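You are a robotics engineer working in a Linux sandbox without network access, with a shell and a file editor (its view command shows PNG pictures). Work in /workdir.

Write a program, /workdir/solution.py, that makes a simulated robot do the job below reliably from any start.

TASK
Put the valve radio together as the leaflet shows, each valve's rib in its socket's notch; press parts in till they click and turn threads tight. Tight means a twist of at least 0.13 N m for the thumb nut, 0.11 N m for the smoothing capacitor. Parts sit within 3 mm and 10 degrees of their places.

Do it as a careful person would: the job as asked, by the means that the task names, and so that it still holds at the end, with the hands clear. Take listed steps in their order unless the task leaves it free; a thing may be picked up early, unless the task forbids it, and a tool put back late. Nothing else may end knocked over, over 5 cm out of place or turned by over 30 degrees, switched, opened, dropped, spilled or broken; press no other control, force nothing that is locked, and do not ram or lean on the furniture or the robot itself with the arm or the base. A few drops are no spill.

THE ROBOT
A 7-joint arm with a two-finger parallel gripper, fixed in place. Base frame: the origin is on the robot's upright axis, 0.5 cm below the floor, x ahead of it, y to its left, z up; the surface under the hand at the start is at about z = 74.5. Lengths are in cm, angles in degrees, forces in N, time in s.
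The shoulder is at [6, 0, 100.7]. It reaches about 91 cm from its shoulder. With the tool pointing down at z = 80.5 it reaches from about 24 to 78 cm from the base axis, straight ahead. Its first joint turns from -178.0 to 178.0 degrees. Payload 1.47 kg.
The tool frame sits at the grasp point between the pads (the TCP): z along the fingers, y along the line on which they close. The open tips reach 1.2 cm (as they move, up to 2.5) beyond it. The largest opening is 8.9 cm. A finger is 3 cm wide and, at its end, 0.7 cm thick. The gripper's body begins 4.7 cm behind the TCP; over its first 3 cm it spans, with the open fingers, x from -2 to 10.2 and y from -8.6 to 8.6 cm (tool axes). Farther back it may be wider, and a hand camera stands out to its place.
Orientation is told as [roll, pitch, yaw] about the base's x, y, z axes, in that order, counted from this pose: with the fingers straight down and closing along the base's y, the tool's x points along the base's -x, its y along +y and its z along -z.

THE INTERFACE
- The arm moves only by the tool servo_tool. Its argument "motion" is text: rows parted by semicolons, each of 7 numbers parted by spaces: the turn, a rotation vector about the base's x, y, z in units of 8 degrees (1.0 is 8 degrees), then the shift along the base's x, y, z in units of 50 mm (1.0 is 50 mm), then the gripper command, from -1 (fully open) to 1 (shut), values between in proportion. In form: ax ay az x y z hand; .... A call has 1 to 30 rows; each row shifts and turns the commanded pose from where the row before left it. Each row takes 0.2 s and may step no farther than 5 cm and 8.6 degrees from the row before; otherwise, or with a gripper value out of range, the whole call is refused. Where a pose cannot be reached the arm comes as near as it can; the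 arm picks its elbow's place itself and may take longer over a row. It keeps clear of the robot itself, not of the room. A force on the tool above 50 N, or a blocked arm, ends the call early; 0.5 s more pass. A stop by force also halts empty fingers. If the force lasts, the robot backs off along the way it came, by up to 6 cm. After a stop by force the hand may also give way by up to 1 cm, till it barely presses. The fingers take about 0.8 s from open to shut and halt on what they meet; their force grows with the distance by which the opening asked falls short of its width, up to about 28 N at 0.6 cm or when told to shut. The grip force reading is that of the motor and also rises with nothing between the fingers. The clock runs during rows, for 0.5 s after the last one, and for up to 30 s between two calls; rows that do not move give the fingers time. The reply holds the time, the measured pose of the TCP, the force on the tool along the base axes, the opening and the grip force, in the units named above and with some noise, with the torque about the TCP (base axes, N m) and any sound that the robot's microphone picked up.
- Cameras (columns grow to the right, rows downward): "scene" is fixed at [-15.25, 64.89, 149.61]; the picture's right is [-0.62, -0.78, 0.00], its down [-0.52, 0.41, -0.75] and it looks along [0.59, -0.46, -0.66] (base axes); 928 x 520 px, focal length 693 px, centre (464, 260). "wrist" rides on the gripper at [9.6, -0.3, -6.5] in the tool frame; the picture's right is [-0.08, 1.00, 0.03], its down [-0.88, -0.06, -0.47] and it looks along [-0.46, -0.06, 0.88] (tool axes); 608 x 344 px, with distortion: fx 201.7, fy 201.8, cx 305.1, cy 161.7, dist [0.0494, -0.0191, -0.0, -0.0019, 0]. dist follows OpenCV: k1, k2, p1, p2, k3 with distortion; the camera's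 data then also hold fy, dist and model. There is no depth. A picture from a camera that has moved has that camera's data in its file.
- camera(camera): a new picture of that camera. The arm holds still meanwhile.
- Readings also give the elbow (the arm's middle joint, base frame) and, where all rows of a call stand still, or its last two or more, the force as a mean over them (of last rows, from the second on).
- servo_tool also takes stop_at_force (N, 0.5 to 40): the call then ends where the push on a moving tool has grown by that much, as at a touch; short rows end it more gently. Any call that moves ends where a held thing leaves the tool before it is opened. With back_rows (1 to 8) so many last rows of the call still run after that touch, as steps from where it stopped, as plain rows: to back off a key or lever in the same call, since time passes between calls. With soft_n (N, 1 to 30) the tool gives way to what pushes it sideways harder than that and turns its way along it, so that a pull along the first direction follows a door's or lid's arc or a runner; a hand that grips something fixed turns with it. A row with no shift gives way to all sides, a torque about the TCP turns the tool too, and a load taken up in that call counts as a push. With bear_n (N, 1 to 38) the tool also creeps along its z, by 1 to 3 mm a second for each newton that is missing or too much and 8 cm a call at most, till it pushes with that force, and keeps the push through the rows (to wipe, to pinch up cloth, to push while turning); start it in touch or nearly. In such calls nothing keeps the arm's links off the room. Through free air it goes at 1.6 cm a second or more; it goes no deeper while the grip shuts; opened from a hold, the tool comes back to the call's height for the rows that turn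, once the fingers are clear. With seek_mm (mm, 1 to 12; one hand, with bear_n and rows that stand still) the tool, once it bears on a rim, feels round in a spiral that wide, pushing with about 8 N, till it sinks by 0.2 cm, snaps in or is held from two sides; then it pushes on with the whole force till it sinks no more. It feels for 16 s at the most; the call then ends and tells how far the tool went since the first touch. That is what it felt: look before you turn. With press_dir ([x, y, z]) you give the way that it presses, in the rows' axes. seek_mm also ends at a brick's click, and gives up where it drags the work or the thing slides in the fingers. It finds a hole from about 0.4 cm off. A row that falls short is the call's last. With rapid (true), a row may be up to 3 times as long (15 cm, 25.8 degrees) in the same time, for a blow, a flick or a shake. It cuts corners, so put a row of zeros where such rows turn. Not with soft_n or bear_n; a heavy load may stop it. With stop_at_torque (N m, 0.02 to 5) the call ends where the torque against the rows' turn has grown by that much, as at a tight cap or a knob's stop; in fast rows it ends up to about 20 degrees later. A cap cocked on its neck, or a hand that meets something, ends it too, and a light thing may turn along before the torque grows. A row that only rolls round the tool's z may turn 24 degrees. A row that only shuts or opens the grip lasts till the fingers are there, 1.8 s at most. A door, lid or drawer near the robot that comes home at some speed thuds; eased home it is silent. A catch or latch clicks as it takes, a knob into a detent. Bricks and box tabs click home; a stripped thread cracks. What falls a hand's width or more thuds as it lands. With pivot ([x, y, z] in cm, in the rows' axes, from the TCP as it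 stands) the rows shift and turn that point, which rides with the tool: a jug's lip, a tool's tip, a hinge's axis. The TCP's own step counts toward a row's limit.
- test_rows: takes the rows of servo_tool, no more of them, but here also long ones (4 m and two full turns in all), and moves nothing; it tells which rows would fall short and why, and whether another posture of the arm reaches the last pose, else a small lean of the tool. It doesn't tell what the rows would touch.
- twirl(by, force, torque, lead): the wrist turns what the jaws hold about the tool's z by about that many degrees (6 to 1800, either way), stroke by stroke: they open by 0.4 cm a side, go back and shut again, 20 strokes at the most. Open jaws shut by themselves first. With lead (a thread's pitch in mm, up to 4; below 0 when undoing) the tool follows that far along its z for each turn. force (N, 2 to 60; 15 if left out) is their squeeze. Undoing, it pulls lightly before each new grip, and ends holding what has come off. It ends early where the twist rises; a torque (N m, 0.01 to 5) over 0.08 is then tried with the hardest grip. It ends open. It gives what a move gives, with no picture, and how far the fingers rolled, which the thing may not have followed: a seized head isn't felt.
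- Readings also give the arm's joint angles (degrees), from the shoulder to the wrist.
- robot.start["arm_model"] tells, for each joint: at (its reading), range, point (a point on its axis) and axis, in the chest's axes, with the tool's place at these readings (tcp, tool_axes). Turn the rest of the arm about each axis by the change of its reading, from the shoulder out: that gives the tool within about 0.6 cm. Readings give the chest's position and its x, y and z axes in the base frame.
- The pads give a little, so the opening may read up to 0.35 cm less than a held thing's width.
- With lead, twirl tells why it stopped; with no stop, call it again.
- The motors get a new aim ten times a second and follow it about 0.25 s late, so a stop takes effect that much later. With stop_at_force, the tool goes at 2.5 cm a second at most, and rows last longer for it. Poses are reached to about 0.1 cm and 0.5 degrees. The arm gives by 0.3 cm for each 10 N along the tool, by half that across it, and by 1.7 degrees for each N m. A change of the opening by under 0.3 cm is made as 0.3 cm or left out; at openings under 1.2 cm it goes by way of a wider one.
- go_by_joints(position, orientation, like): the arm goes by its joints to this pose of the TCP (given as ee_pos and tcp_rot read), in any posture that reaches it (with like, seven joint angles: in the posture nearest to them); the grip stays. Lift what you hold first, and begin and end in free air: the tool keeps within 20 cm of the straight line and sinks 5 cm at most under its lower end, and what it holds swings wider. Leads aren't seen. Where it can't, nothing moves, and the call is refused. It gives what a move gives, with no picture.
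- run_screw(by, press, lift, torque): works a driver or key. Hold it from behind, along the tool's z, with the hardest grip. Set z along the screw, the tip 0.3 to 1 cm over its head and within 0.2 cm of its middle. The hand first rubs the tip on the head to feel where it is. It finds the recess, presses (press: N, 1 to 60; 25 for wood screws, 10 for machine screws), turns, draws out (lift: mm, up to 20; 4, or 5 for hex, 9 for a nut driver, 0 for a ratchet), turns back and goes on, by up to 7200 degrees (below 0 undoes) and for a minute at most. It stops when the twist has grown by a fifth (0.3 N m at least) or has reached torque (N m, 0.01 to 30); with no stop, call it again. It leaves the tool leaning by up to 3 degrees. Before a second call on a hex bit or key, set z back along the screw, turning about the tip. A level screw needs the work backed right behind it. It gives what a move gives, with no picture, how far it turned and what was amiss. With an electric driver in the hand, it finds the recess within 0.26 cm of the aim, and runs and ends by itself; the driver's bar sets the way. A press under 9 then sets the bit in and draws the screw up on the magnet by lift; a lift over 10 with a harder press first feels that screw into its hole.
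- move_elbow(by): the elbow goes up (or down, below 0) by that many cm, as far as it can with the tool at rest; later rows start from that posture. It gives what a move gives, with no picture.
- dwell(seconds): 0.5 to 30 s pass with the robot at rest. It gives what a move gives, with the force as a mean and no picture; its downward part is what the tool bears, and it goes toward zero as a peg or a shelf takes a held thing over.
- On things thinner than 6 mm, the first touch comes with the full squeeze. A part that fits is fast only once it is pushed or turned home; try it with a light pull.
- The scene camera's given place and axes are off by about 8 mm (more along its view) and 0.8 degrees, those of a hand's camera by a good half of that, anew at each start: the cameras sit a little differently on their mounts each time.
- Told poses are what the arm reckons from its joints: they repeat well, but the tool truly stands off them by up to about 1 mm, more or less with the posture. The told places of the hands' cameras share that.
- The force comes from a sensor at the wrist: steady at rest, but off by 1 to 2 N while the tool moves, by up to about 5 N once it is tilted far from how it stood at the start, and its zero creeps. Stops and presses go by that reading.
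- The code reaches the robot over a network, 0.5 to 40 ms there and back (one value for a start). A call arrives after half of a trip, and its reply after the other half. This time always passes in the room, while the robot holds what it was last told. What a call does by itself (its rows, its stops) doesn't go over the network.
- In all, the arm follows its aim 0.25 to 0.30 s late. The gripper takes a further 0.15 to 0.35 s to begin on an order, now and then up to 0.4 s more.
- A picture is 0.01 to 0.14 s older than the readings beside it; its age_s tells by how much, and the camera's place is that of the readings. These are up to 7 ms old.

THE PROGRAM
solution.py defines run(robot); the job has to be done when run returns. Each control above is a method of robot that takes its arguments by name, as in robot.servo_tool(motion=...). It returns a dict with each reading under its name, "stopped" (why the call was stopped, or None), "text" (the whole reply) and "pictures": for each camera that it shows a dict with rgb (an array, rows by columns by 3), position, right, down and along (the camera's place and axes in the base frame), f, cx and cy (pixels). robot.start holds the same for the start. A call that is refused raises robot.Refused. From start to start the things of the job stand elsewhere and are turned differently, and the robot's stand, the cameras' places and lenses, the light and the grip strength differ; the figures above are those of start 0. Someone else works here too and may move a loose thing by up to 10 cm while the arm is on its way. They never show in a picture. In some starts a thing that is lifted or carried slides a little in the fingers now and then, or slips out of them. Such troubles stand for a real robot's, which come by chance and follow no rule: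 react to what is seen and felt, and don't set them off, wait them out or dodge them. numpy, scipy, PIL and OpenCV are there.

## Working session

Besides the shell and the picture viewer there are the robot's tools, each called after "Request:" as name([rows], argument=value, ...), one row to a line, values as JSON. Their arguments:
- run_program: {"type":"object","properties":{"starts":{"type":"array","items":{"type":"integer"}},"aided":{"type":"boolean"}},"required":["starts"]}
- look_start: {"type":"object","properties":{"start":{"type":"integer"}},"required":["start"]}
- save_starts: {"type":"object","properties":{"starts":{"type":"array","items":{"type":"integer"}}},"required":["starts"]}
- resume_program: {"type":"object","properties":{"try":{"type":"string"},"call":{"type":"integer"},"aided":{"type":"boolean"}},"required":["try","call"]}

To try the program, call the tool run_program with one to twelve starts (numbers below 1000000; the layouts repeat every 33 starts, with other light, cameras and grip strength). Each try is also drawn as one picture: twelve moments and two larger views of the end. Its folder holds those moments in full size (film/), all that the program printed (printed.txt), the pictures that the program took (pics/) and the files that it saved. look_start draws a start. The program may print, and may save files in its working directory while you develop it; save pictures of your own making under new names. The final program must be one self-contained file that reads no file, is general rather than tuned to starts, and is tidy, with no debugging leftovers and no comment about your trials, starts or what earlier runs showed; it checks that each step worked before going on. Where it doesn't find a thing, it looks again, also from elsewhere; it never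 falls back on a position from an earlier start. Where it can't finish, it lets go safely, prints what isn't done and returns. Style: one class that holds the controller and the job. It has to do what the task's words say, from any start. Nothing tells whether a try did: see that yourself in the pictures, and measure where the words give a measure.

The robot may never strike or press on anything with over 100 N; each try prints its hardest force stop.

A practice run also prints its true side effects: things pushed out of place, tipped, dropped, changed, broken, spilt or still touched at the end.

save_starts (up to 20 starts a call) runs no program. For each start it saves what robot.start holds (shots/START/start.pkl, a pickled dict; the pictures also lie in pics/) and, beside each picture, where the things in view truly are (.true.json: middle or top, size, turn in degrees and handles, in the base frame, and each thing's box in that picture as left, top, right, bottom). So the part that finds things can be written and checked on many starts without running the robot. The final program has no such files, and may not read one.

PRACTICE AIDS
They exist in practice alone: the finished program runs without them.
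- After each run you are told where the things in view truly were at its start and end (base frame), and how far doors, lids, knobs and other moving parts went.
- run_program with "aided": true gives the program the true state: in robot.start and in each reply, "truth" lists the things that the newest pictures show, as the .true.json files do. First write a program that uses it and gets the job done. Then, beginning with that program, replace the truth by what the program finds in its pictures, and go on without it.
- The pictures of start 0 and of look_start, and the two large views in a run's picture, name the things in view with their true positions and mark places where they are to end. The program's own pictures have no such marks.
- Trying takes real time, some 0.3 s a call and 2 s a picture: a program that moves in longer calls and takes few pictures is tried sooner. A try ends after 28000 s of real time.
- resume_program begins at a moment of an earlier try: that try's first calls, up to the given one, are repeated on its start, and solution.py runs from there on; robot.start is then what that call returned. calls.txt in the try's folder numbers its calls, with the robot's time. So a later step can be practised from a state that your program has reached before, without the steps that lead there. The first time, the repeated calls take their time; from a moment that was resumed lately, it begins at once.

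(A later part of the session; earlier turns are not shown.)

View /workdir/v/m.png

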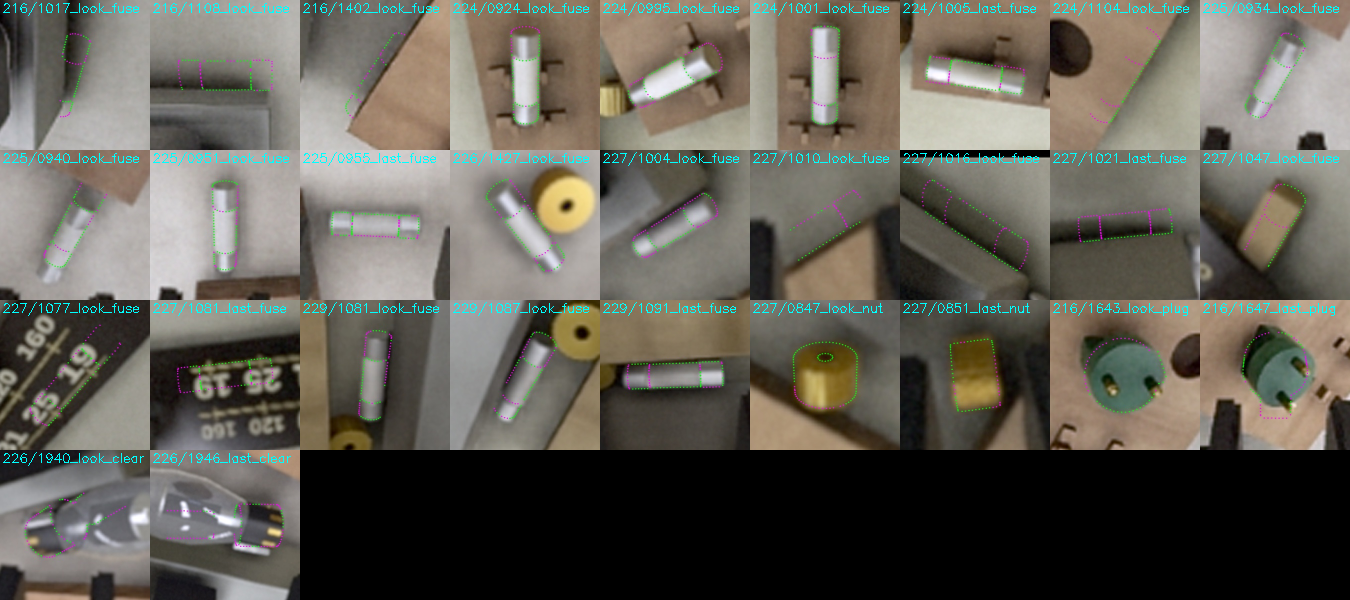

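```bash
cd /workdir && wc -l src/*.py && cat src/a_*.py src/b_*.py
```

```text
    96 src/a_geometry.py
   232 src/b_models.py
   201 src/c_vision.py
   188 src/d_find.py
   122 src/e_arm.py
   317 src/f_motion.py
    84 src/g_survey.py
   187 src/h_parts.py
   372 src/i_handle.py
   274 src/y_job.py
    55 src/z_dev.py
  2128 total
"""Assembles the valve radio in the order of its leaflet.

Things are found by matching simple solid models to the hand camera's pictures.
A part that lies on its side is stood up first, then taken from above and mounted.
Lengths are in cm, angles in degrees, poses are 4 x 4 matrices in the base frame.
"""
import collections
import functools
import itertools
from types import SimpleNamespace as Record

import cv2
import numpy as np
from scipy import ndimage
from scipy.spatial.transform import Rotation

# ---------------------------------------------------------------- geometry

X, Y, Z = np.eye(3)
DOWN = np.diag([-1.0, 1.0, -1.0, 1.0])
inv = np.linalg.inv


def norm(v):
    return np.linalg.norm(v, axis=-1)


def unit(v):
    v = np.asarray(v, float)
    return v / np.maximum(norm(v), 1e-12)[..., None]


def wrap(angle):
    return (angle + 180) % 360 - 180


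def heading(v):
    return np.degrees(np.arctan2(v[..., 1], v[..., 0]))


def lean(v):
    """The angle between a unit vector and the upright."""
    return np.degrees(np.arccos(np.clip(v[..., 2], -1, 1)))


def shift(v):
    v = np.asarray(v, float)
    pose = np.tile(np.eye(4), v.shape[:-1] + (1, 1))
    pose[..., :3, 3] = v
    return pose


def turn(axis, angle=1.0):
    """The rotation(s) by the rotation vector axis * angle."""
    vec = np.asarray(axis, float) * np.asarray(angle, float)[..., None]
    pose = shift(0 * vec)
    matrices = Rotation.from_rotvec(vec.reshape(-1, 3), degrees=True).as_matrix()
    pose[..., :3, :3] = matrices.reshape(vec.shape + (3,))
    return pose


def grow(scale):
    return np.diag([scale, scale, scale, 1.0])


def apply(pose, points):
    return np.asarray(points) @ pose[:3, :3].T + pose[:3, 3]


def distance(a, b):
    return norm((a - b)[..., :3, 3])


def turn_between(a, b):
    """The rotation vector(s), in base axes, from pose a to pose b."""
    change = b[..., :3, :3] @ np.swapaxes(a[..., :3, :3], -1, -2)
    return Rotation.from_matrix(change).as_rotvec(degrees=True)


def turned(pose, axis, angle=1.0, about=None):
    """The pose turned round a base axis through a point (its own origin by default)."""
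    about = pose[..., :3, 3] if about is None else np.asarray(about)
    return shift(about) @ turn(axis, angle) @ shift(-about) @ pose


def blend(a, b, share):
    share = np.asarray(share, float)
    way = (b[..., :3, 3] - a[..., :3, 3]) * share[..., None]
    return shift(way) @ turned(a, turn_between(a, b), share)


def combos(*choices):
    """All combinations of the choices, as one array per choice."""
    return np.array(list(itertools.product(*choices)), float).T


# ---------------------------------------------------------------- models of the kit

# A colour's tones are logarithms: of its brightness, of red to green, and of yellow to blue.
TONE_MIX = np.float32([[1 / 3, 1, 0.5], [1 / 3, -1, 0.5], [1 / 3, 0, -1]])
# The range of each material's tones under white light. "mixed" marks what has no telling colour.
PAINTS = {
    "table": ((4.85, 5.55), (-0.03, 0.03), (-0.04, 0.04)),
    "deck": ((4.54, 5.34), (-0.04, 0.04), (-0.06, 0.06)),
    "black": ((3.00, 4.35), (-0.12, 0.30), (-0.25, 0.60)),
    "brown": ((3.10, 4.45), (-0.08, 0.40), (-0.20, 0.65)),
    "white": ((5.10, 5.70), (-0.06, 0.06), (-0.15, 0.07)),
    "slate": ((4.50, 5.20), (-0.08, 0.04), (-0.20, 0.00)),
    "grey": ((4.10, 5.10), (-0.10, 0.06), (-0.22, 0.03)),
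    "red": ((3.65, 5.05), (0.50, 1.80), (0.05, 1.50)),
    "gold": ((4.00, 5.35), (0.03, 0.40), (0.42, 2.10)),
    "brass": ((4.00, 5.60), (-0.02, 0.38), (0.30, 1.90)),
    "gilt": ((4.00, 5.90), (-0.06, 0.38), (0.16, 1.70)),
    "bore": ((3.00, 4.60), (-0.10, 0.60), (-0.10, 1.40)),
    "copper": ((3.85, 5.45), (0.22, 0.85), (0.33, 2.10)),
    "blue": ((3.75, 5.40), (-1.00, -0.06), (-1.50, -0.22)),
    "green": ((3.50, 5.10), (-1.00, -0.10), (-0.15, 0.55)),
    "cream": ((5.05, 5.70), (-0.04, 0.09), (-0.03, 0.24)),
    "steel": ((4.75, 5.70), (-0.05, 0.05), (-0.15, 0.07)),
    "glass": ((4.50, 5.40), (-0.05, 0.05), (-0.08, 0.08)),
    "anode": ((4.10, 4.90), (-0.06, 0.06), (-0.12, 0.08)),
    "shade": ((3.00, 4.75), (-0.10, 0.12), (-0.20, 0.20)),
    "wood": ((4.50, 5.40), (0.04, 0.33), (0.07, 0.58)),
    "mixed": ((3.00, 5.60), (-1.00, 1.00), (-1.00, 1.00)),
}
PAINT = {name: number for number, name in enumerate(PAINTS)}
PALE = ("table", "white", "cream", "steel", "anode", "mixed")
RANGES = np.float32(list(PAINTS.values()))
COLOURS = np.exp(RANGES.mean(2) @ inv(TONE_MIX)) - 20


def lathe(paint, *profile, at=(0, 0)):
    """A surface of revolution through points (radius, height)."""
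    return [("cone", PAINT[paint], (*at, *a, *b)) for a, b in zip(profile, profile[1:])]


def rod(paint, radius, low, high, at=(0, 0)):
    return lathe(paint, (0, low), (radius, low), (radius, high), (0, high), at=at)


def spot(paint, radius, height, at=(0, 0)):
    return lathe(paint, (radius, height + 0.015), (0, height + 0.015), at=at)


def brick(paint, length, width, low, high, at=(0, 0)):
    return [("box", PAINT[paint], (*at, (low + high) / 2, length / 2, width / 2, (high - low) / 2))]


def solid(pieces, spacing=0.2):
    """A model made of pieces, with sample points and tangents along its creases."""
    model = Record(spacing=spacing)
    for form in ("cone", "box"):
        chosen = [piece for piece in pieces if piece[0] == form]
        setattr(model, form, np.array([piece[2] for piece in chosen], float).reshape(-1, 6))
        setattr(model, form + "_paint", np.array([piece[1] for piece in chosen], int))
    points, tangents = [], []
    rims = np.concatenate([model.cone[:, :4], model.cone[:, [0, 1, 4, 5]]])
    for x, y, radius, z in np.unique(rims[rims[:, 2] > 0], axis=0):
        spin = turn(Z, np.linspace(0, 360, int(6.3 * radius / spacing) + 4, endpoint=False))
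        points.append(spin[:, :3, 0] * radius + (x, y, z))
        tangents.append(spin[:, :3, 1])
    for box, axis, u, v in itertools.product(model.box, range(3), (-1, 1), (-1, 1)):
        along = np.linspace(-1, 1, int(2 * box[3 + axis] / spacing) + 2)[1:-1]
        corner = np.roll(np.c_[along, 0 * along + u, 0 * along + v], axis, 1)
        points.append(box[:3] + corner * box[3:])
        tangents.append(0 * corner + np.eye(3)[axis])
    model.points, model.tangents = np.concatenate(points), np.concatenate(tangents)
    model.low, model.high = model.points.min(0), model.points.max(0)
    model.middle, model.length = (model.low + model.high) / 2, model.high[2] - model.low[2]
    model.cone[model.cone[:, 3] == model.cone[:, 5], 5] += 0.005
    return model


DECK = 4.0
SOCKETS = [("grey", (-14.6, 6.8)), ("grey", (-8.2, 6.8)), ("red", (-1.8, 6.8)),
           ("gold", (4.6, 6.8)), ("clear", (13.4, 0.0))]
FRAMES = [(-11.4, 0.5), (-5.0, 0.5)]
BOSS, SELECTOR, FUSE_CLIP = (1.4, 0.5), (7.0, 0.5), (13.5, -6.6)
POSTS = [(-15.6, -6.2), (7.6, -6.2)]
SPINDLES = [(-10.8, -6.2), (2.8, -6.2)]
LAMPS = [(-6.2, -6.2), (-1.8, -6.2)]
TRANSFORMER, DIAL = (13.8, 6.8), (-4.0, -6.2)
BLOCK_TOP, REST_TOP = 1.5, 1.27
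BLOCK_HOLES = {"capacitor": (6.0, 2.2), "plug": (-0.2, -2.2)}


def chassis_model():
    pieces = brick("deck", 36, 20, 0, DECK)
    pieces += brick("black", 5.96, 3.34, DECK, 9.37, TRANSFORMER)
    pieces += brick("black", 3.4, 5.15, 5.05, 8.35, TRANSFORMER)
    for kind, (x, y) in SOCKETS:
        pieces += spot({"grey": "slate", "clear": "black"}.get(kind, kind), 2.4, DECK, (x, y))
        pieces += lathe("brown", (1.68, DECK), (1.68, 5.16), (1.33, 5.1), (1.3, DECK), at=(x, y))
        pieces += brick("white", 0.47, 1.42, DECK, DECK + 0.03, (x, y - 2.39))
    for x, y in FRAMES:
        for side in (-1.275, 1.275):
            pieces += brick("brown", 3, 0.45, DECK, 4.82, (x, y + side))
            pieces += brick("brown", 0.45, 3, DECK, 4.82, (x + side, y))
    pieces += lathe("brown", (1.3, DECK), (1.3, 4.97), (0.84, 4.9), (0.85, DECK), at=BOSS)
    pieces += rod("brown", 1.38, DECK, 4.9, SELECTOR)
    pieces += brick("brown", 4.8, 1.8, DECK, 4.33, FUSE_CLIP)
    for side in (-1, 1):
        x, y = FUSE_CLIP
        pieces += brick("brass", 0.6, 1.2, 4.33, 4.8, (x + 1.38 * side, y))
        pieces += brick("brass", 0.22, 0.8, 4.33, 5.23, (x + 2.09 * side, y))
        for end in (-1.38, 1.38):
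            pieces += brick("brass", 0.6, 0.26, 4.33, 5.25, (x + end, y + 0.71 * side))
    for post, spindle, lamp in zip(POSTS, SPINDLES, LAMPS):
        pieces += rod("brass", 0.585, DECK, 7.4, post) + rod("steel", 0.23, 7.4, 8.8, post)
        pieces += rod("steel", 1.1, DECK, 5.4, spindle) + rod("brass", 0.3, 5.4, 9.3, spindle)
        pieces += rod("brass", 0.59, DECK, 5, lamp) + rod("white", 0.63, 5.1, 6.15, lamp)
    return solid(pieces, 0.55)


def valve_model(paint, length, *bulb):
    pieces = rod("black", 1.2, 0, 2.2) + lathe(paint, (1.2, 2.2), *bulb, (0.02, length))
    if paint == "glass":
        pieces += spot("anode", 1.19, 2.2) + rod("mixed", 0.45, 2.2, 3.6)
        pieces += rod("anode", 0.76, 3.6, 6.3) + rod("mixed", 1.05, 6.3, 6.4)
    return solid(pieces)


def block_model():
    pieces = brick("wood", 17, 9.6, 0, BLOCK_TOP)
    pieces += spot("brown", 0.87, BLOCK_TOP, BLOCK_HOLES["capacitor"])
    pieces += spot("brown", 1.0, BLOCK_TOP, BLOCK_HOLES["plug"])
    for side in (-1.2, 1.2):
        pieces += brick("wood", 3.0, 0.6, BLOCK_TOP, 1.95, (-6.5, side))
    return solid(pieces, 0.4)


def dial_model():
    pieces = brick("brown", 26, 4.8, 0, 0.5) + brick("mixed", 12, 3.8, 0.4, 0.51)
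    for x, _ in POSTS + SPINDLES:
        pieces += spot("black", 0.36, 0.5, (x - DIAL[0], 0))
    return solid(pieces, 0.4)


MODELS = {
    "block": block_model(),
    "dial": dial_model(),
    "rest": solid(brick("wood", 14.2, 1.2, 0, 0.3) + brick("wood", 1.3, 6, 0, REST_TOP, (-7.7, 0))
                  + brick("wood", 1.3, 6, 0, REST_TOP, (7.7, 0)), 0.4),
    "chassis": chassis_model(),
    "leaflet": solid(brick("white", 30, 37, -1, 0.4, (0, 18.5)), 2),
    "wall": solid(brick("white", 300, 20, 0, 150, (0, 58)), 50),
    "grey": valve_model("grey", 5.8, (1.28, 3.1), (1.33, 4.5), (1.1, 5.2), (0.55, 5.7)),
    "red": valve_model("red", 6.8, (1.46, 3.1), (1.5, 5.5), (1.09, 6.43), (0.45, 6.77)),
    "gold": valve_model("gold", 7.6, (1.6, 3.27), (1.65, 6.3), (1.29, 7.15), (0.5, 7.55)),
    "clear": valve_model("glass", 8.6, (1.7, 4.2), (1.8, 5.6), (1.25, 7.8), (0.8, 8.4)),
    "rib": solid(rod("black", 1.2, 0, 2.2) + brick("white", 0.4, 0.4, 0.02, 2.18, (0, -1.39))
                 + lathe("mixed", (1.2, 2.2), (1.65, 3.3), (1.65, 6), (0, 6)), 0.12),
    "shield": solid(rod("steel", 1.88, 0, 6.6) + spot("black", 0.89, 6.6)
                    + spot("shade", 1.7, -0.04)),
    "can": solid(brick("brown", 2, 2, 0, 0.8) + brick("copper", 2.94, 2.7, 0.82, 6.03)
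                 + brick("copper", 2.7, 2.94, 0.82, 6.03) + spot("anode", 0.36, 6.03)),
    "capacitor": solid(rod("steel", 0.8, 0, 0.9) + spot("steel", 1.2, 6.7)
                       + lathe("blue", (0, 0.9), (1.4, 0.9), (1.4, 6.5), (1.2, 6.7))),
    "plug": solid(rod("brass", 0.19, 0, 0.85, (-0.75, 0)) + rod("brass", 0.19, 0, 0.85, (0.75, 0))
                  + rod("green", 1.3, 0.85, 1.75) + brick("green", 2.15, 1.12, 1.75, 3.2), 0.15),
    "fuse": solid(rod("steel", 0.5, -1.85, -1) + lathe("white", (0.48, -1), (0.48, 1))
                  + rod("steel", 0.5, 1, 1.85), 0.15),
    "nut": solid(rod("gilt", 0.98, 0, 1.2) + spot("bore", 0.23, 1.2) + spot("bore", 0.23, -0.04),
                 0.12),
    "knob": solid(lathe("cream", (0, 0), (1.4, 0), (1.4, 1.6), (1.15, 1.9), (0, 1.9))
                  + spot("gilt", 0.7, 1.9) + spot("bore", 0.33, -0.04), 0.15),
}
VALVES = ("grey", "red", "gold", "clear")
# The leaflet's steps: a part's kind, and its place on the chassis.
STEPS = ([(kind, (*at, DECK)) for kind, at in SOCKETS]
         + [("shield", (*at, DECK)) for kind, at in SOCKETS if kind == "grey"]
         + [("can", (*at, 4.06)) for at in FRAMES]
         + [("capacitor", (*BOSS, 4.1)), ("fuse", (*FUSE_CLIP, 5.3)), ("plug", (*SELECTOR, 4.15))]
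         + [("dial", (*DIAL, 7.4))] + [("nut", (*at, 7.9)) for at in POSTS]
         + [("knob", (*at, 8.1)) for at in SPINDLES])
KIT = ["block"] + [kind for kind, _ in STEPS]
LARGE = ("block", "dial", "rest")
# The ways in which a part can rest, other than upright: its tilt and its roll about its own axis.
LYING = {"grey": [(89, 0)], "red": [(87, 0)], "gold": [(89, 0)], "clear": [(84, 0)],
         "can": [(90, 0)], "capacitor": [(90, 0), (180, 0)], "fuse": [(90, 0)],
         "plug": [(95, 0), (95, 45), (95, 90), (95, 135), (117, 0), (34, 0)]}
FALLEN = {"shield": [(90, 0), (180, 0)], "knob": [(90, 0), (180, 0)], "nut": [(90, 0)],
          "can": [(180, 0)]}
LEAST_GRADE = {"fuse": 0.2, "clear": 0.28, "knob": 0.28}
# How each part is handled: its width between the pads, the height on it of a grip from the side,
# the height of the finger tips in a grip from above, how deep it goes into its seat, how much of
# that may be left for pressing or turning, and the least turn after which it fits its seat again.
Form = collections.namedtuple("Form", "width side tips entry firm repeat")
HANDLING = {
    "grey": Form(2.65, 3.9, 3.0, 1.16, 0.6, 360),
    "red": Form(3.0, 4.5, 3.6, 1.16, 0.6, 360),
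    "gold": Form(3.3, 5.0, 4.3, 1.16, 0.6, 360),
    "clear": Form(3.6, 5.2, 4.6, 1.16, 0.6, 360),
    "shield": Form(3.77, 5.0, 4.4, 5.8, 0.6, 20),
    "can": Form(3.0, 4.4, 4.0, 0.76, 0.36, 90),
    "capacitor": Form(2.8, 5.0, 4.7, 0.87, 0.75, 20),
    "fuse": Form(1.0, 0.0, -0.05, 0.6, 0.8, 180),
    "plug": Form(2.6, 1.3, 1.95, 0.75, 0.45, 180),
    "dial": Form(4.8, 0.25, -0.3, 1.9, 0.6, 360),
    "nut": Form(1.87, 0.7, 0.25, 0.9, 0.65, 20),
    "knob": Form(2.8, 1.0, 0.4, 1.2, 0.65, 20),
}
CLICKING = (*VALVES, "can", "fuse", "plug", "knob")
# From ample to scant: how much wider than a part the fingers open, and the room left round them.
MARGINS = [(1.4, 0.4), (1.0, 0.25), (0.7, 0.1), (0.6, -0.1), (0.6, -0.35)]
TIGHT = {"nut": 0.13, "capacitor": 0.11}


def resting(kind, tilt=0, roll=0):
    """A part's pose at rest, with its middle over the origin."""
    model, pose = MODELS[kind], turn(X, tilt) @ turn(Z, roll)
    return shift([*-apply(pose, model.middle)[:2], -apply(pose, model.points)[:, 2].min()]) @ pose



def stances(kind, ground, fallen):
    """The poses in which a part may be found on a ground, each with its odds."""
    usual = [(0, 0)] * (kind != "fuse") + LYING.get(kind, [])
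    for tilt, roll in usual + FALLEN.get(kind, []) * fallen:
        lifts = [0.0]
        if kind == "dial":
            lifts = [0.0, REST_TOP, 3.5] if fallen else [REST_TOP]
        elif ground == "wood":
            lifts = [0.4 * (kind == "fuse") - 0.85 * (tilt == 0 and kind in BLOCK_HOLES)]
        for lift in lifts:
            yield shift(lift * Z) @ resting(kind, tilt, roll), 1 if (tilt, roll) in usual else 0.8
```

```bash
cd /workdir && cat src/c_*.py src/d_*.py
```

```text
# ---------------------------------------------------------------- seeing

def project(lens, points):
    """The pixels of points given in the camera's frame."""
    k1, k2, p1, p2, k3 = lens.dist
    depth = np.maximum(points[..., 2], 1e-3)
    x, y = points[..., 0] / depth, points[..., 1] / depth
    r = x * x + y * y
    held = np.minimum(r, lens.rim)
    gain = 1 + held * (k1 + held * (k2 + held * k3))
    near = r <= lens.rim
    u = x * gain + near * (2 * p1 * x * y + p2 * (r + 2 * x * x))
    v = y * gain + near * (2 * p2 * x * y + p1 * (r + 2 * y * y))
    return np.stack([u, v], -1) * lens.focal + lens.centre


def lens_of(data):
    height, width = data["rgb"].shape[:2]
    lens = Record(focal=np.array([data["f"], data.get("fy", data["f"])]),
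                  centre=np.array([data["cx"], data["cy"]]), size=np.array([width, height]),
                  dist=np.array(data.get("dist", np.zeros(5))))
    radius = np.linspace(0, 3, 300)
    bent = radius * np.polyval([*lens.dist[[4, 1, 0]], 1], radius ** 2)
    lens.rim = radius[np.cumprod(np.gradient(bent, radius) > 0.6) > 0][-1] ** 2
    pixels = np.stack(np.meshgrid(np.arange(1.5, width, 4), np.arange(1.5, height, 4)), -1)
    flat = (pixels - lens.centre) / lens.focal
    flat = unit(flat) * np.interp(norm(flat), np.maximum.accumulate(bent), radius)[..., None]
    lens.rays = np.dstack([flat, np.ones(flat.shape[:2])])
    return lens


def in_frame(lens, points, border=2):
    pixels = project(lens, points)
    ahead = np.hypot(points[..., 0], points[..., 1]) < points[..., 2] * np.sqrt(lens.rim)
    return ahead & np.all((pixels >= border) & (pixels <= lens.size - 1 - border), -1)


def read(image, pixels):
    """The image's values at a two-dimensional array of pixels."""
    return cv2.remap(image, pixels.astype(np.float32), None, cv2.INTER_LINEAR,
                     borderMode=cv2.BORDER_REPLICATE)


def cone_hits(cones, origin, rays):
    x, y, r0, z0, r1, z1 = cones.T
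    slope = (r1 - r0) / (z1 - z0)
    dx, dy, dz = rays.T[..., None]
    x, y, radius = origin[0] - x, origin[1] - y, r0 + slope * (origin[2] - z0)
    a = dx * dx + dy * dy - (slope * dz) ** 2
    b = x * dx + y * dy - radius * slope * dz
    with np.errstate(invalid="ignore", divide="ignore"):
        root = np.sqrt(b * b - a * (x * x + y * y - radius * radius))
        depth = np.stack([-b - root, -b + root]) / a
        z = origin[2] + depth * dz
        return np.where((depth > 0) & ((z - z0) * (z - z1) <= 0), depth, np.inf).min(0)


def box_hits(boxes, origin, rays):
    enter, leave = 0.0, np.inf
    for axis in range(3):
        rate = 1 / (rays[:, axis, None] + 1e-12)
        middle, half = (boxes[:, axis] - origin[axis]) * rate, boxes[:, 3 + axis] * np.abs(rate)
        enter, leave = np.maximum(enter, middle - half), np.minimum(leave, middle + half)
    return np.where(enter < leave, enter, np.inf)


def cast(scene, rays):
    """Depth, paint and owner of what rays meet in a scene of (model, pose in the camera)."""
    depth = np.full(len(rays), np.inf)
    paint, owner = np.zeros(len(rays), int), np.full(len(rays), -1)
    for number, (model, pose) in enumerate(scene):
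        back = inv(pose)
        origin, local = back[:3, 3], rays @ back[:3, :3].T
        hull = np.r_[model.middle, model.high - model.middle + 0.1][None]
        near = np.flatnonzero(box_hits(hull, origin, local)[:, 0] < depth)
        if len(near):
            hits = np.c_[cone_hits(model.cone, origin, local[near]),
                         box_hits(model.box, origin, local[near])]
            paints = np.r_[model.cone_paint, model.box_paint]
            hits[:, paints == PAINT["glass"]] = np.inf
            front = hits.min(1) < depth[near]
            near, hits = near[front], hits[front]
            depth[near], owner[near] = hits.min(1), number
            paint[near] = paints[hits.argmin(1)]
    return depth, paint, owner


def outline(model, eye):
    """Points and tangents on a model's creases and on its silhouette from an eye point."""
    points, tangents = [model.points], [model.tangents]
    for x, y, r0, z0, r1, z1 in model.cone[np.abs(model.cone[:, 5] - model.cone[:, 3]) > 0.1]:
        away = np.hypot(eye[0] - x, eye[1] - y)
        radius = r0 + (r1 - r0) / (z1 - z0) * (eye[2] - z0)
        if abs(radius) < away:
            share = np.linspace(0, 1, int(np.hypot(r1 - r0, z1 - z0) / model.spacing) + 3)[1:-1]
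            for side in (-1, 1):
                angle = np.arctan2(eye[1] - y, eye[0] - x) + side * np.arccos(radius / away)
                out = np.array([np.cos(angle), np.sin(angle), 0])
                a, b = out * r0 + (x, y, z0), out * r1 + (x, y, z1)
                points.append(a + share[:, None] * (b - a))
                tangents.append(np.tile(unit(b - a), (len(share), 1)))
    return np.concatenate(points), np.concatenate(tangents)


def visible_edges(lens, model, pose, others, palette):
    """The model's edges that should show as a change of colour."""
    points, tangents = outline(model, inv(pose)[:3, 3])
    keep = in_frame(lens, apply(pose, points), 6)
    points, tangents = points[keep], tangents[keep] @ pose[:3, :3].T
    seen = apply(pose, points)
    pixel = unit(np.cross(seen, tangents)) * norm(seen)[:, None] / lens.focal[0]
    scene = [(model, pose)] + others
    sides = [cast(scene, seen + pixel * step) for step in (-0.06, 0.06)]
    nearest = np.minimum(sides[0][0], sides[1][0])
    before, after = sides[0][1], sides[1][1]
    keep = (np.abs(nearest - 1) * norm(seen) < 0.25) & (palette.trust[before, after] > 0)
    keep = np.flatnonzero(keep & (norm(np.cross(unit(seen), unit(tangents))) > 0.25))
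    for step, paint in ((-1.2, before), (1.2, after)):
        keep = keep[cast(scene, seen[keep] + pixel[keep] * step)[1] == paint[keep]]
    seen = seen[keep]
    pixels = project(lens, seen)
    along = unit(project(lens, seen + 0.01 * tangents[keep]) - pixels)
    across = along[:, ::-1] * (1, -1)
    across *= np.sign(np.sum((project(lens, seen + pixel[keep]) - pixels) * across, 1))[:, None]
    return Record(points=points[keep], pixels=pixels, along=along, across=across,
                  before=before[keep], after=after[keep])


def find_edges(image, edges, palette, reach):
    """Looks across each expected edge for its change of colour; notes where and how clear it is."""
    steps = np.arange(-reach - 2, reach + 2.1, 0.5)
    line = edges.pixels[:, None] + edges.across[:, None] * steps[:, None]
    colours = sum(read(image, line + edges.along[:, None] * side) for side in (-1, 0, 1)) / 3
    profile = np.einsum("nsc,nc->ns", colours, palette.change[edges.before, edges.after])
    slope = ndimage.gaussian_filter1d(profile, 1.6, axis=1, order=1, mode="nearest") * 2
    edges.trust = palette.trust[edges.before, edges.after]
    slope = np.where(edges.trust[:, None] < 1, np.abs(slope), slope)
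    left, middle, right = slope[:, 3:-5], slope[:, 4:-4], slope[:, 5:-3]
    peaks = np.where((middle >= left) & (middle > right), np.clip(middle, 0, 0.25), 0)
    best = (np.arange(len(peaks)), (peaks * (1 - 0.5 * (steps[4:-4] / reach) ** 2)).argmax(1))
    bend = np.maximum(2 * middle[best] - left[best] - right[best], 1e-6)
    offset = steps[4:-4][best[1]] + np.clip(0.25 * (right[best] - left[best]) / bend, -0.3, 0.3)
    edges.found = edges.pixels + edges.across * offset[:, None]
    edges.weight = np.clip((peaks[best] - 0.03) / 0.08, 0, 1)


def fit_edges(pictures, model, place, others, spread, palette, reaches=(6, 3, 2)):
    """Finds the numbers x for which place(x, picture) lays the model's edges on the pictures'.

    spread tells how far each number may stray from zero; others holds, for each picture, the
    things that may hide the model. Gives x, the share of edges found and the doubt left in x.
    """
    spread = np.asarray(spread, float)
    x = np.zeros(len(spread))
    for reach in reaches:
        views = []
        for picture, scene in zip(pictures, others):
            edges = visible_edges(picture.lens, model, place(x, picture), scene, palette)
            if len(edges.points):
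                find_edges(picture.image, edges, palette, reach)
                views.append((picture, edges))
        if sum(len(edges.points) for _, edges in views) < 8:
            return Record(x=x, support=0.0, doubt=spread, views=views)
        trust = np.concatenate([edges.trust for _, edges in views])
        clarity = np.concatenate([edges.weight for _, edges in views]) * trust

        def misses(values):
            return np.concatenate([
                np.sum((project(p.lens, apply(place(values, p), e.points)) - e.found) * e.across, 1)
                for p, e in views])

        miss = misses(x)
        slopes = np.array([misses(x + step) - miss for step in np.diag(spread * 1e-3)]).T * 1e3
        move = np.zeros(len(x))
        for width in np.geomspace(reach, max(0.6, reach / 4), 8):
            weight = clarity / (1 + ((miss + slopes @ move) / width) ** 2) ** 2
            stiffness = slopes.T @ (slopes * weight[:, None]) + np.eye(len(x))
            move = -np.linalg.solve(stiffness, slopes.T @ (weight * miss) + x / spread)
        x = x + move * spread
    support = np.sum(clarity / (1 + (misses(x) / 1.2) ** 4)) / (trust.sum() + 3)
    return Record(x=x, support=support, doubt=np.sqrt(np.diag(inv(stiffness))) * spread, views=views)


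def palette_of(colours):
    """For each pair of paints, the mix of channels that tells them apart, and how well it does.

    Between paints that look alike, any step of brightness will do, but is trusted less.
    """
    shade = colours * np.diff(RANGES[:, 0]) * 0.28
    scatter = shade[:, :, None] * shade[:, None] + 8.0 ** 2 * np.eye(3) + 8.0 ** 2
    step = colours[None] - colours[:, None]
    change = np.linalg.solve(scatter[None] + scatter[:, None], step[..., None])[..., 0]
    contrast = np.sqrt(np.sum(change * step, -1))
    change /= np.maximum(contrast, 1e-3)[..., None] ** 2
    change[contrast < 1.1] = 1 / 150
    trust = np.where(contrast < 1.1, 0.25, 1.0) * (1 - np.eye(len(colours)))
    exact = np.array([{"mixed": 0, "anode": 0.3}.get(paint, 1) for paint in PAINTS])
    trust *= np.outer(exact, exact)
    return Record(colours=colours, change=change, contrast=contrast * (trust > 0), trust=trust)


def sample(picture, image, points):
    """An image's values at points of the room, and whether the picture shows those points."""
    seen = apply(inv(picture.pose), points)
    pixels = project(picture.lens, seen)
    ahead = np.hypot(seen[..., 0], seen[..., 1]) < seen[..., 2] * np.sqrt(picture.lens.rim)
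    return read(image, pixels), ahead & (read(picture.cover, pixels) < points[..., 2] + 1.5)


def plan_view(pictures, images, points, sharpness=8):
    """Blends the images at points of the room, favouring views from straight above."""
    total, weights = 0.0, 1e-12
    for picture, image in zip(pictures, images):
        values, shown = sample(picture, image, points)
        weight = shown * unit(picture.pose[:3, 3] - points)[..., 2] ** sharpness
        total, weights = total + values.T * weight.T, weights + weight
    return np.ascontiguousarray((total / weights.T).T, np.float32), weights


def level_grid(middle, half, step, height):
    ticks = np.arange(-round(half / step), round(half / step) + 1) * step
    x, y = np.meshgrid(ticks + middle[0], ticks + middle[1])
    return np.stack([x, y, 0 * x + height], -1)


def tones(rgb):
    return np.log(np.float32(rgb) + 20) @ TONE_MIX


def true_colours(rgb, gain):
    """The colours without their cast. A channel that is burnt out counts as the brightest."""
    colours = (np.float32(rgb) + 20) * gain - 20
    burnt = np.clip((np.float32(rgb) - 245) / 8, 0, 1)
    return colours + burnt * (colours.max(-1, keepdims=True) - colours)


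def commonest(colours):
    """The colour that most of the colours are near to."""
    colours = colours[::len(colours) // 600 + 1]
    shades = tones(colours) / (0.2, 0.03, 0.04)
    near = norm(shades[:, None] - shades) < 1
    return np.median(colours[near[near.sum(1).argmax()]], 0)


def spot_chassis(pictures, middle, table_height, palette):
    """The rough pose of the chassis, by its pattern from above, and how well that matches."""
    step = 0.5
    x, y = np.meshgrid(np.arange(-17.5, 17.6, step), np.arange(-9.5, 9.6, step))
    rays = np.c_[x.ravel(), y.ravel(), np.full(x.size, -200.0)]
    paints = cast([(MODELS["chassis"], shift(-204 * Z) @ grow(0.975))], rays)[1].reshape(x.shape)
    pattern = cv2.GaussianBlur(tones(palette.colours[paints]), None, 1.2)
    grid = level_grid(middle, 90, step, table_height + DECK)
    plan = cv2.GaussianBlur(tones(plan_view(pictures, [p.image for p in pictures], grid)[0]), None, 1.2)
    plan, pattern = (image - cv2.GaussianBlur(image, None, 5) for image in (plan, pattern))
    grain = np.float32(np.indices(plan.shape).sum(0) % 2) * 0.04  # keeps blank areas from matching
    centre, found = len(grid) // 2, []
    for angle in range(0, 360, 4):
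        spun = cv2.warpAffine(plan, cv2.getRotationMatrix2D((centre, centre), angle, 1), None) + grain
        _, score, _, corner = cv2.minMaxLoc(cv2.matchTemplate(spun, pattern, cv2.TM_CCOEFF_NORMED))
        offset = (np.array(corner) - centre) * step + (17.5, 9.5)
        found.append((score, shift([*middle[:2], table_height]) @ turn(Z, angle) @ shift([*offset, 0])))
    return max(found, key=lambda entry: entry[0])


def spot_leaflet(pictures, chassis):
    """The leaning sheet behind the chassis: the plane on which the pictures agree best."""
    u, v = np.meshgrid(np.arange(-60.0, 61), np.arange(1.0, 31))
    sheet = np.stack([u, v, 0 * u], -1)
    greys = [cv2.GaussianBlur(tones(picture.image)[..., 0], None, 1.5) for picture in pictures]

    def judge(angle, gap):
        pose = chassis @ shift(gap * Y) @ turn(Z, angle) @ turn(X, 60)
        prints = []
        for picture, grey in zip(pictures, greys):
            values, shown = sample(picture, grey, apply(pose, sheet))
            prints.append(np.tanh(8 * (values - cv2.GaussianBlur(values, None, 2))) * shown)
        accord = sum(a * b for a, b in itertools.combinations(prints, 2)).mean(0)
        accord = ndimage.gaussian_filter1d(ndimage.uniform_filter1d(accord, 43), 2)
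        return accord.max(), angle, gap, pose @ shift(u[0, accord.argmax()] * X)

    def best(angles, gaps):
        return max(map(judge, *combos(angles, gaps)), key=lambda entry: entry[0])

    _, angle, gap, _ = best(range(-44, 45, 4), np.arange(12, 48, 1.2))
    return best(angle + np.arange(-4, 5), gap + np.arange(-1.2, 1.3, 0.3))[3]


def leaflet_side(pictures, pose, side):
    """How far the leaflet reaches to one side: to where its white ends."""
    u, v = np.meshgrid(np.arange(16, 27, 0.2), np.arange(1, 28, 0.5))
    sheet = apply(pose, np.stack([side * u, v, 0 * u], -1))
    steps = 0.0
    for picture in pictures:
        white, shown = sample(picture, np.log(picture.image.min(2) + 20), sheet)
        steps += np.tanh(60 * ndimage.gaussian_filter1d(white, 2, order=1)) * shown
    return u[0, steps.sum(0).argmin()]


def likeness_chart(table):
    """For each paint and each colour code, from 0 to 1: how well they suit each other."""
    shades = tones(combos(*[range(2, 256, 4)] * 3).T)

    def within(low, high):
        depth = np.minimum(shades - low, high - shades) / np.float32([0.3, 0.07, 0.1])
        return np.clip(depth + 0.5, 0, 1).prod(1)

    bare = within(tones(table) - (0.5, 0.045, 0.06), tones(table) + (0.2, 0.045, 0.09))
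    return np.float32([bare] + [within(*ranges.T) for ranges in RANGES[1:]])


def relief(plan, step):
    """From 0 to 1: how much each point of a plan view belongs to a small bright patch. A pale part
    on a pale table shows in this by the shadow round it."""
    disc = cv2.getStructuringElement(cv2.MORPH_ELLIPSE, (round(3.3 / step) | 1,) * 2)
    return np.tanh(cv2.morphologyEx(tones(plan)[..., 0], cv2.MORPH_TOPHAT, disc) / 0.15)


def colour_codes(colours):
    return np.int32(np.clip(colours / 4, 0, 63)) @ np.int32([4096, 64, 1])


def stencils(kind, pose, step, contrast):
    """For each telling paint of a resting part: its height, and its patch against its surround."""
    model = MODELS[kind]
    grid = level_grid((0, 0), norm(model.high - model.middle) + 1, step, -300)
    depth, paints, _ = cast([(model, shift(-300 * Z) @ pose)], grid.reshape(-1, 3))
    heights, paints = 300 * (1 - depth.reshape(grid.shape[:2])), paints.reshape(grid.shape[:2])
    for paint in np.unique(paints[(contrast[paints] > 0) & (paints > 0)]):
        patch = paints == paint
        away = ndimage.distance_transform_edt(~patch) * step
        ring = (away > 0.35) & (away < 1.1) & (paints != PAINT["mixed"])
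        rim = patch & ~ndimage.binary_erosion(patch)
        weight = np.sqrt(patch.sum()) * np.clip(contrast[paint] - 1, 0.1, 1)
        stencil = np.float32(patch / patch.sum() - ring / max(ring.sum(), 1))
        yield paint, heights[rim].mean(), stencil, weight


def propose(kind, rest, layer, grid, allowed, contrast, count):
    """The likeliest poses of a part; layer(paint, height) gives that paint's likeness on the grid."""
    step = grid[0, 1, 0] - grid[0, 0, 0]
    parts = list(stencils(kind, rest, step, contrast))
    angles, apart = np.arange(0, 360, 4 if kind in LARGE else 15), 50
    if norm(rest[:2, 2]) < 0.1 and kind not in LARGE:
        angles, apart = np.arange(0, HANDLING[kind].repeat if len(MODELS[kind].box) else 1, 22.5), 10
    scores = np.zeros((len(angles),) + grid.shape[:2], np.float32)
    for paint, height, stencil, weight in parts:
        for score, angle in zip(scores, angles):
            spin = cv2.getRotationMatrix2D((len(stencil) // 2,) * 2, -float(angle), 1)
            match = cv2.filter2D(layer(paint, round(height / 0.7) * 0.7), -1,
                                 cv2.warpAffine(stencil, spin, None))
            score += np.log(np.maximum(match, 0) + 0.1) * weight / sum(part[3] for part in parts)
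    for score in scores:
        score[:] = (np.exp(score) - 0.1) * allowed
    for _ in range(count):
        _, row, column = np.unravel_index(scores.argmax(), scores.shape)
        near = norm(grid - grid[row, column]) < 2.5
        here, least = scores[:, near], max(0.1, 0.6 * scores.max())
        for _ in range(4 if kind in ("plug", "clear") or apart < 50 else 2):
            way, at = np.unravel_index(here.argmax(), here.shape)
            if here[way, at] > least:
                yield here[way, at], shift(grid[near][at]) @ turn(Z, angles[way]) @ rest
            here[np.abs(wrap(angles - angles[way])) < apart] = 0
        scores[:, near] = 0


def colours_seen(pictures, model, pose, others):
    """The paints that a model and the table round it should show, and the colours seen there."""
    paints, colours = [], []
    across = np.linspace(-1.1, 1.1, 30) * norm(model.high - model.middle)
    for picture, scene in zip(pictures, others):
        seen = inv(picture.pose) @ pose
        rays = apply(seen, model.middle) + combos(across, across, [0]).T
        _, paint, owner = cast([(model, seen)] + scene, rays)
        keep = in_frame(picture.lens, rays) & (owner <= 0)
        paints.append(paint[keep])
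        colours.append(read(picture.image, project(picture.lens, rays)[None])[0, keep])
    return np.concatenate(paints), np.concatenate(colours)


def agreement(paints, colours, chart):
    """How well the colours suit their paints; large and telling patches count most."""
    total, weights = 0.0, 1e-6
    for paint in set(paints) - {PAINT[name] for name in PALE}:
        codes = colour_codes(colours[paints == paint])
        likes = chart[paint, codes] * (1 - 0.85 * chart[PAINT["table"], codes])
        total, weights = total + likes.mean() * len(likes) ** 0.5, weights + len(likes) ** 0.5
    return total / weights if total else 0.5
```

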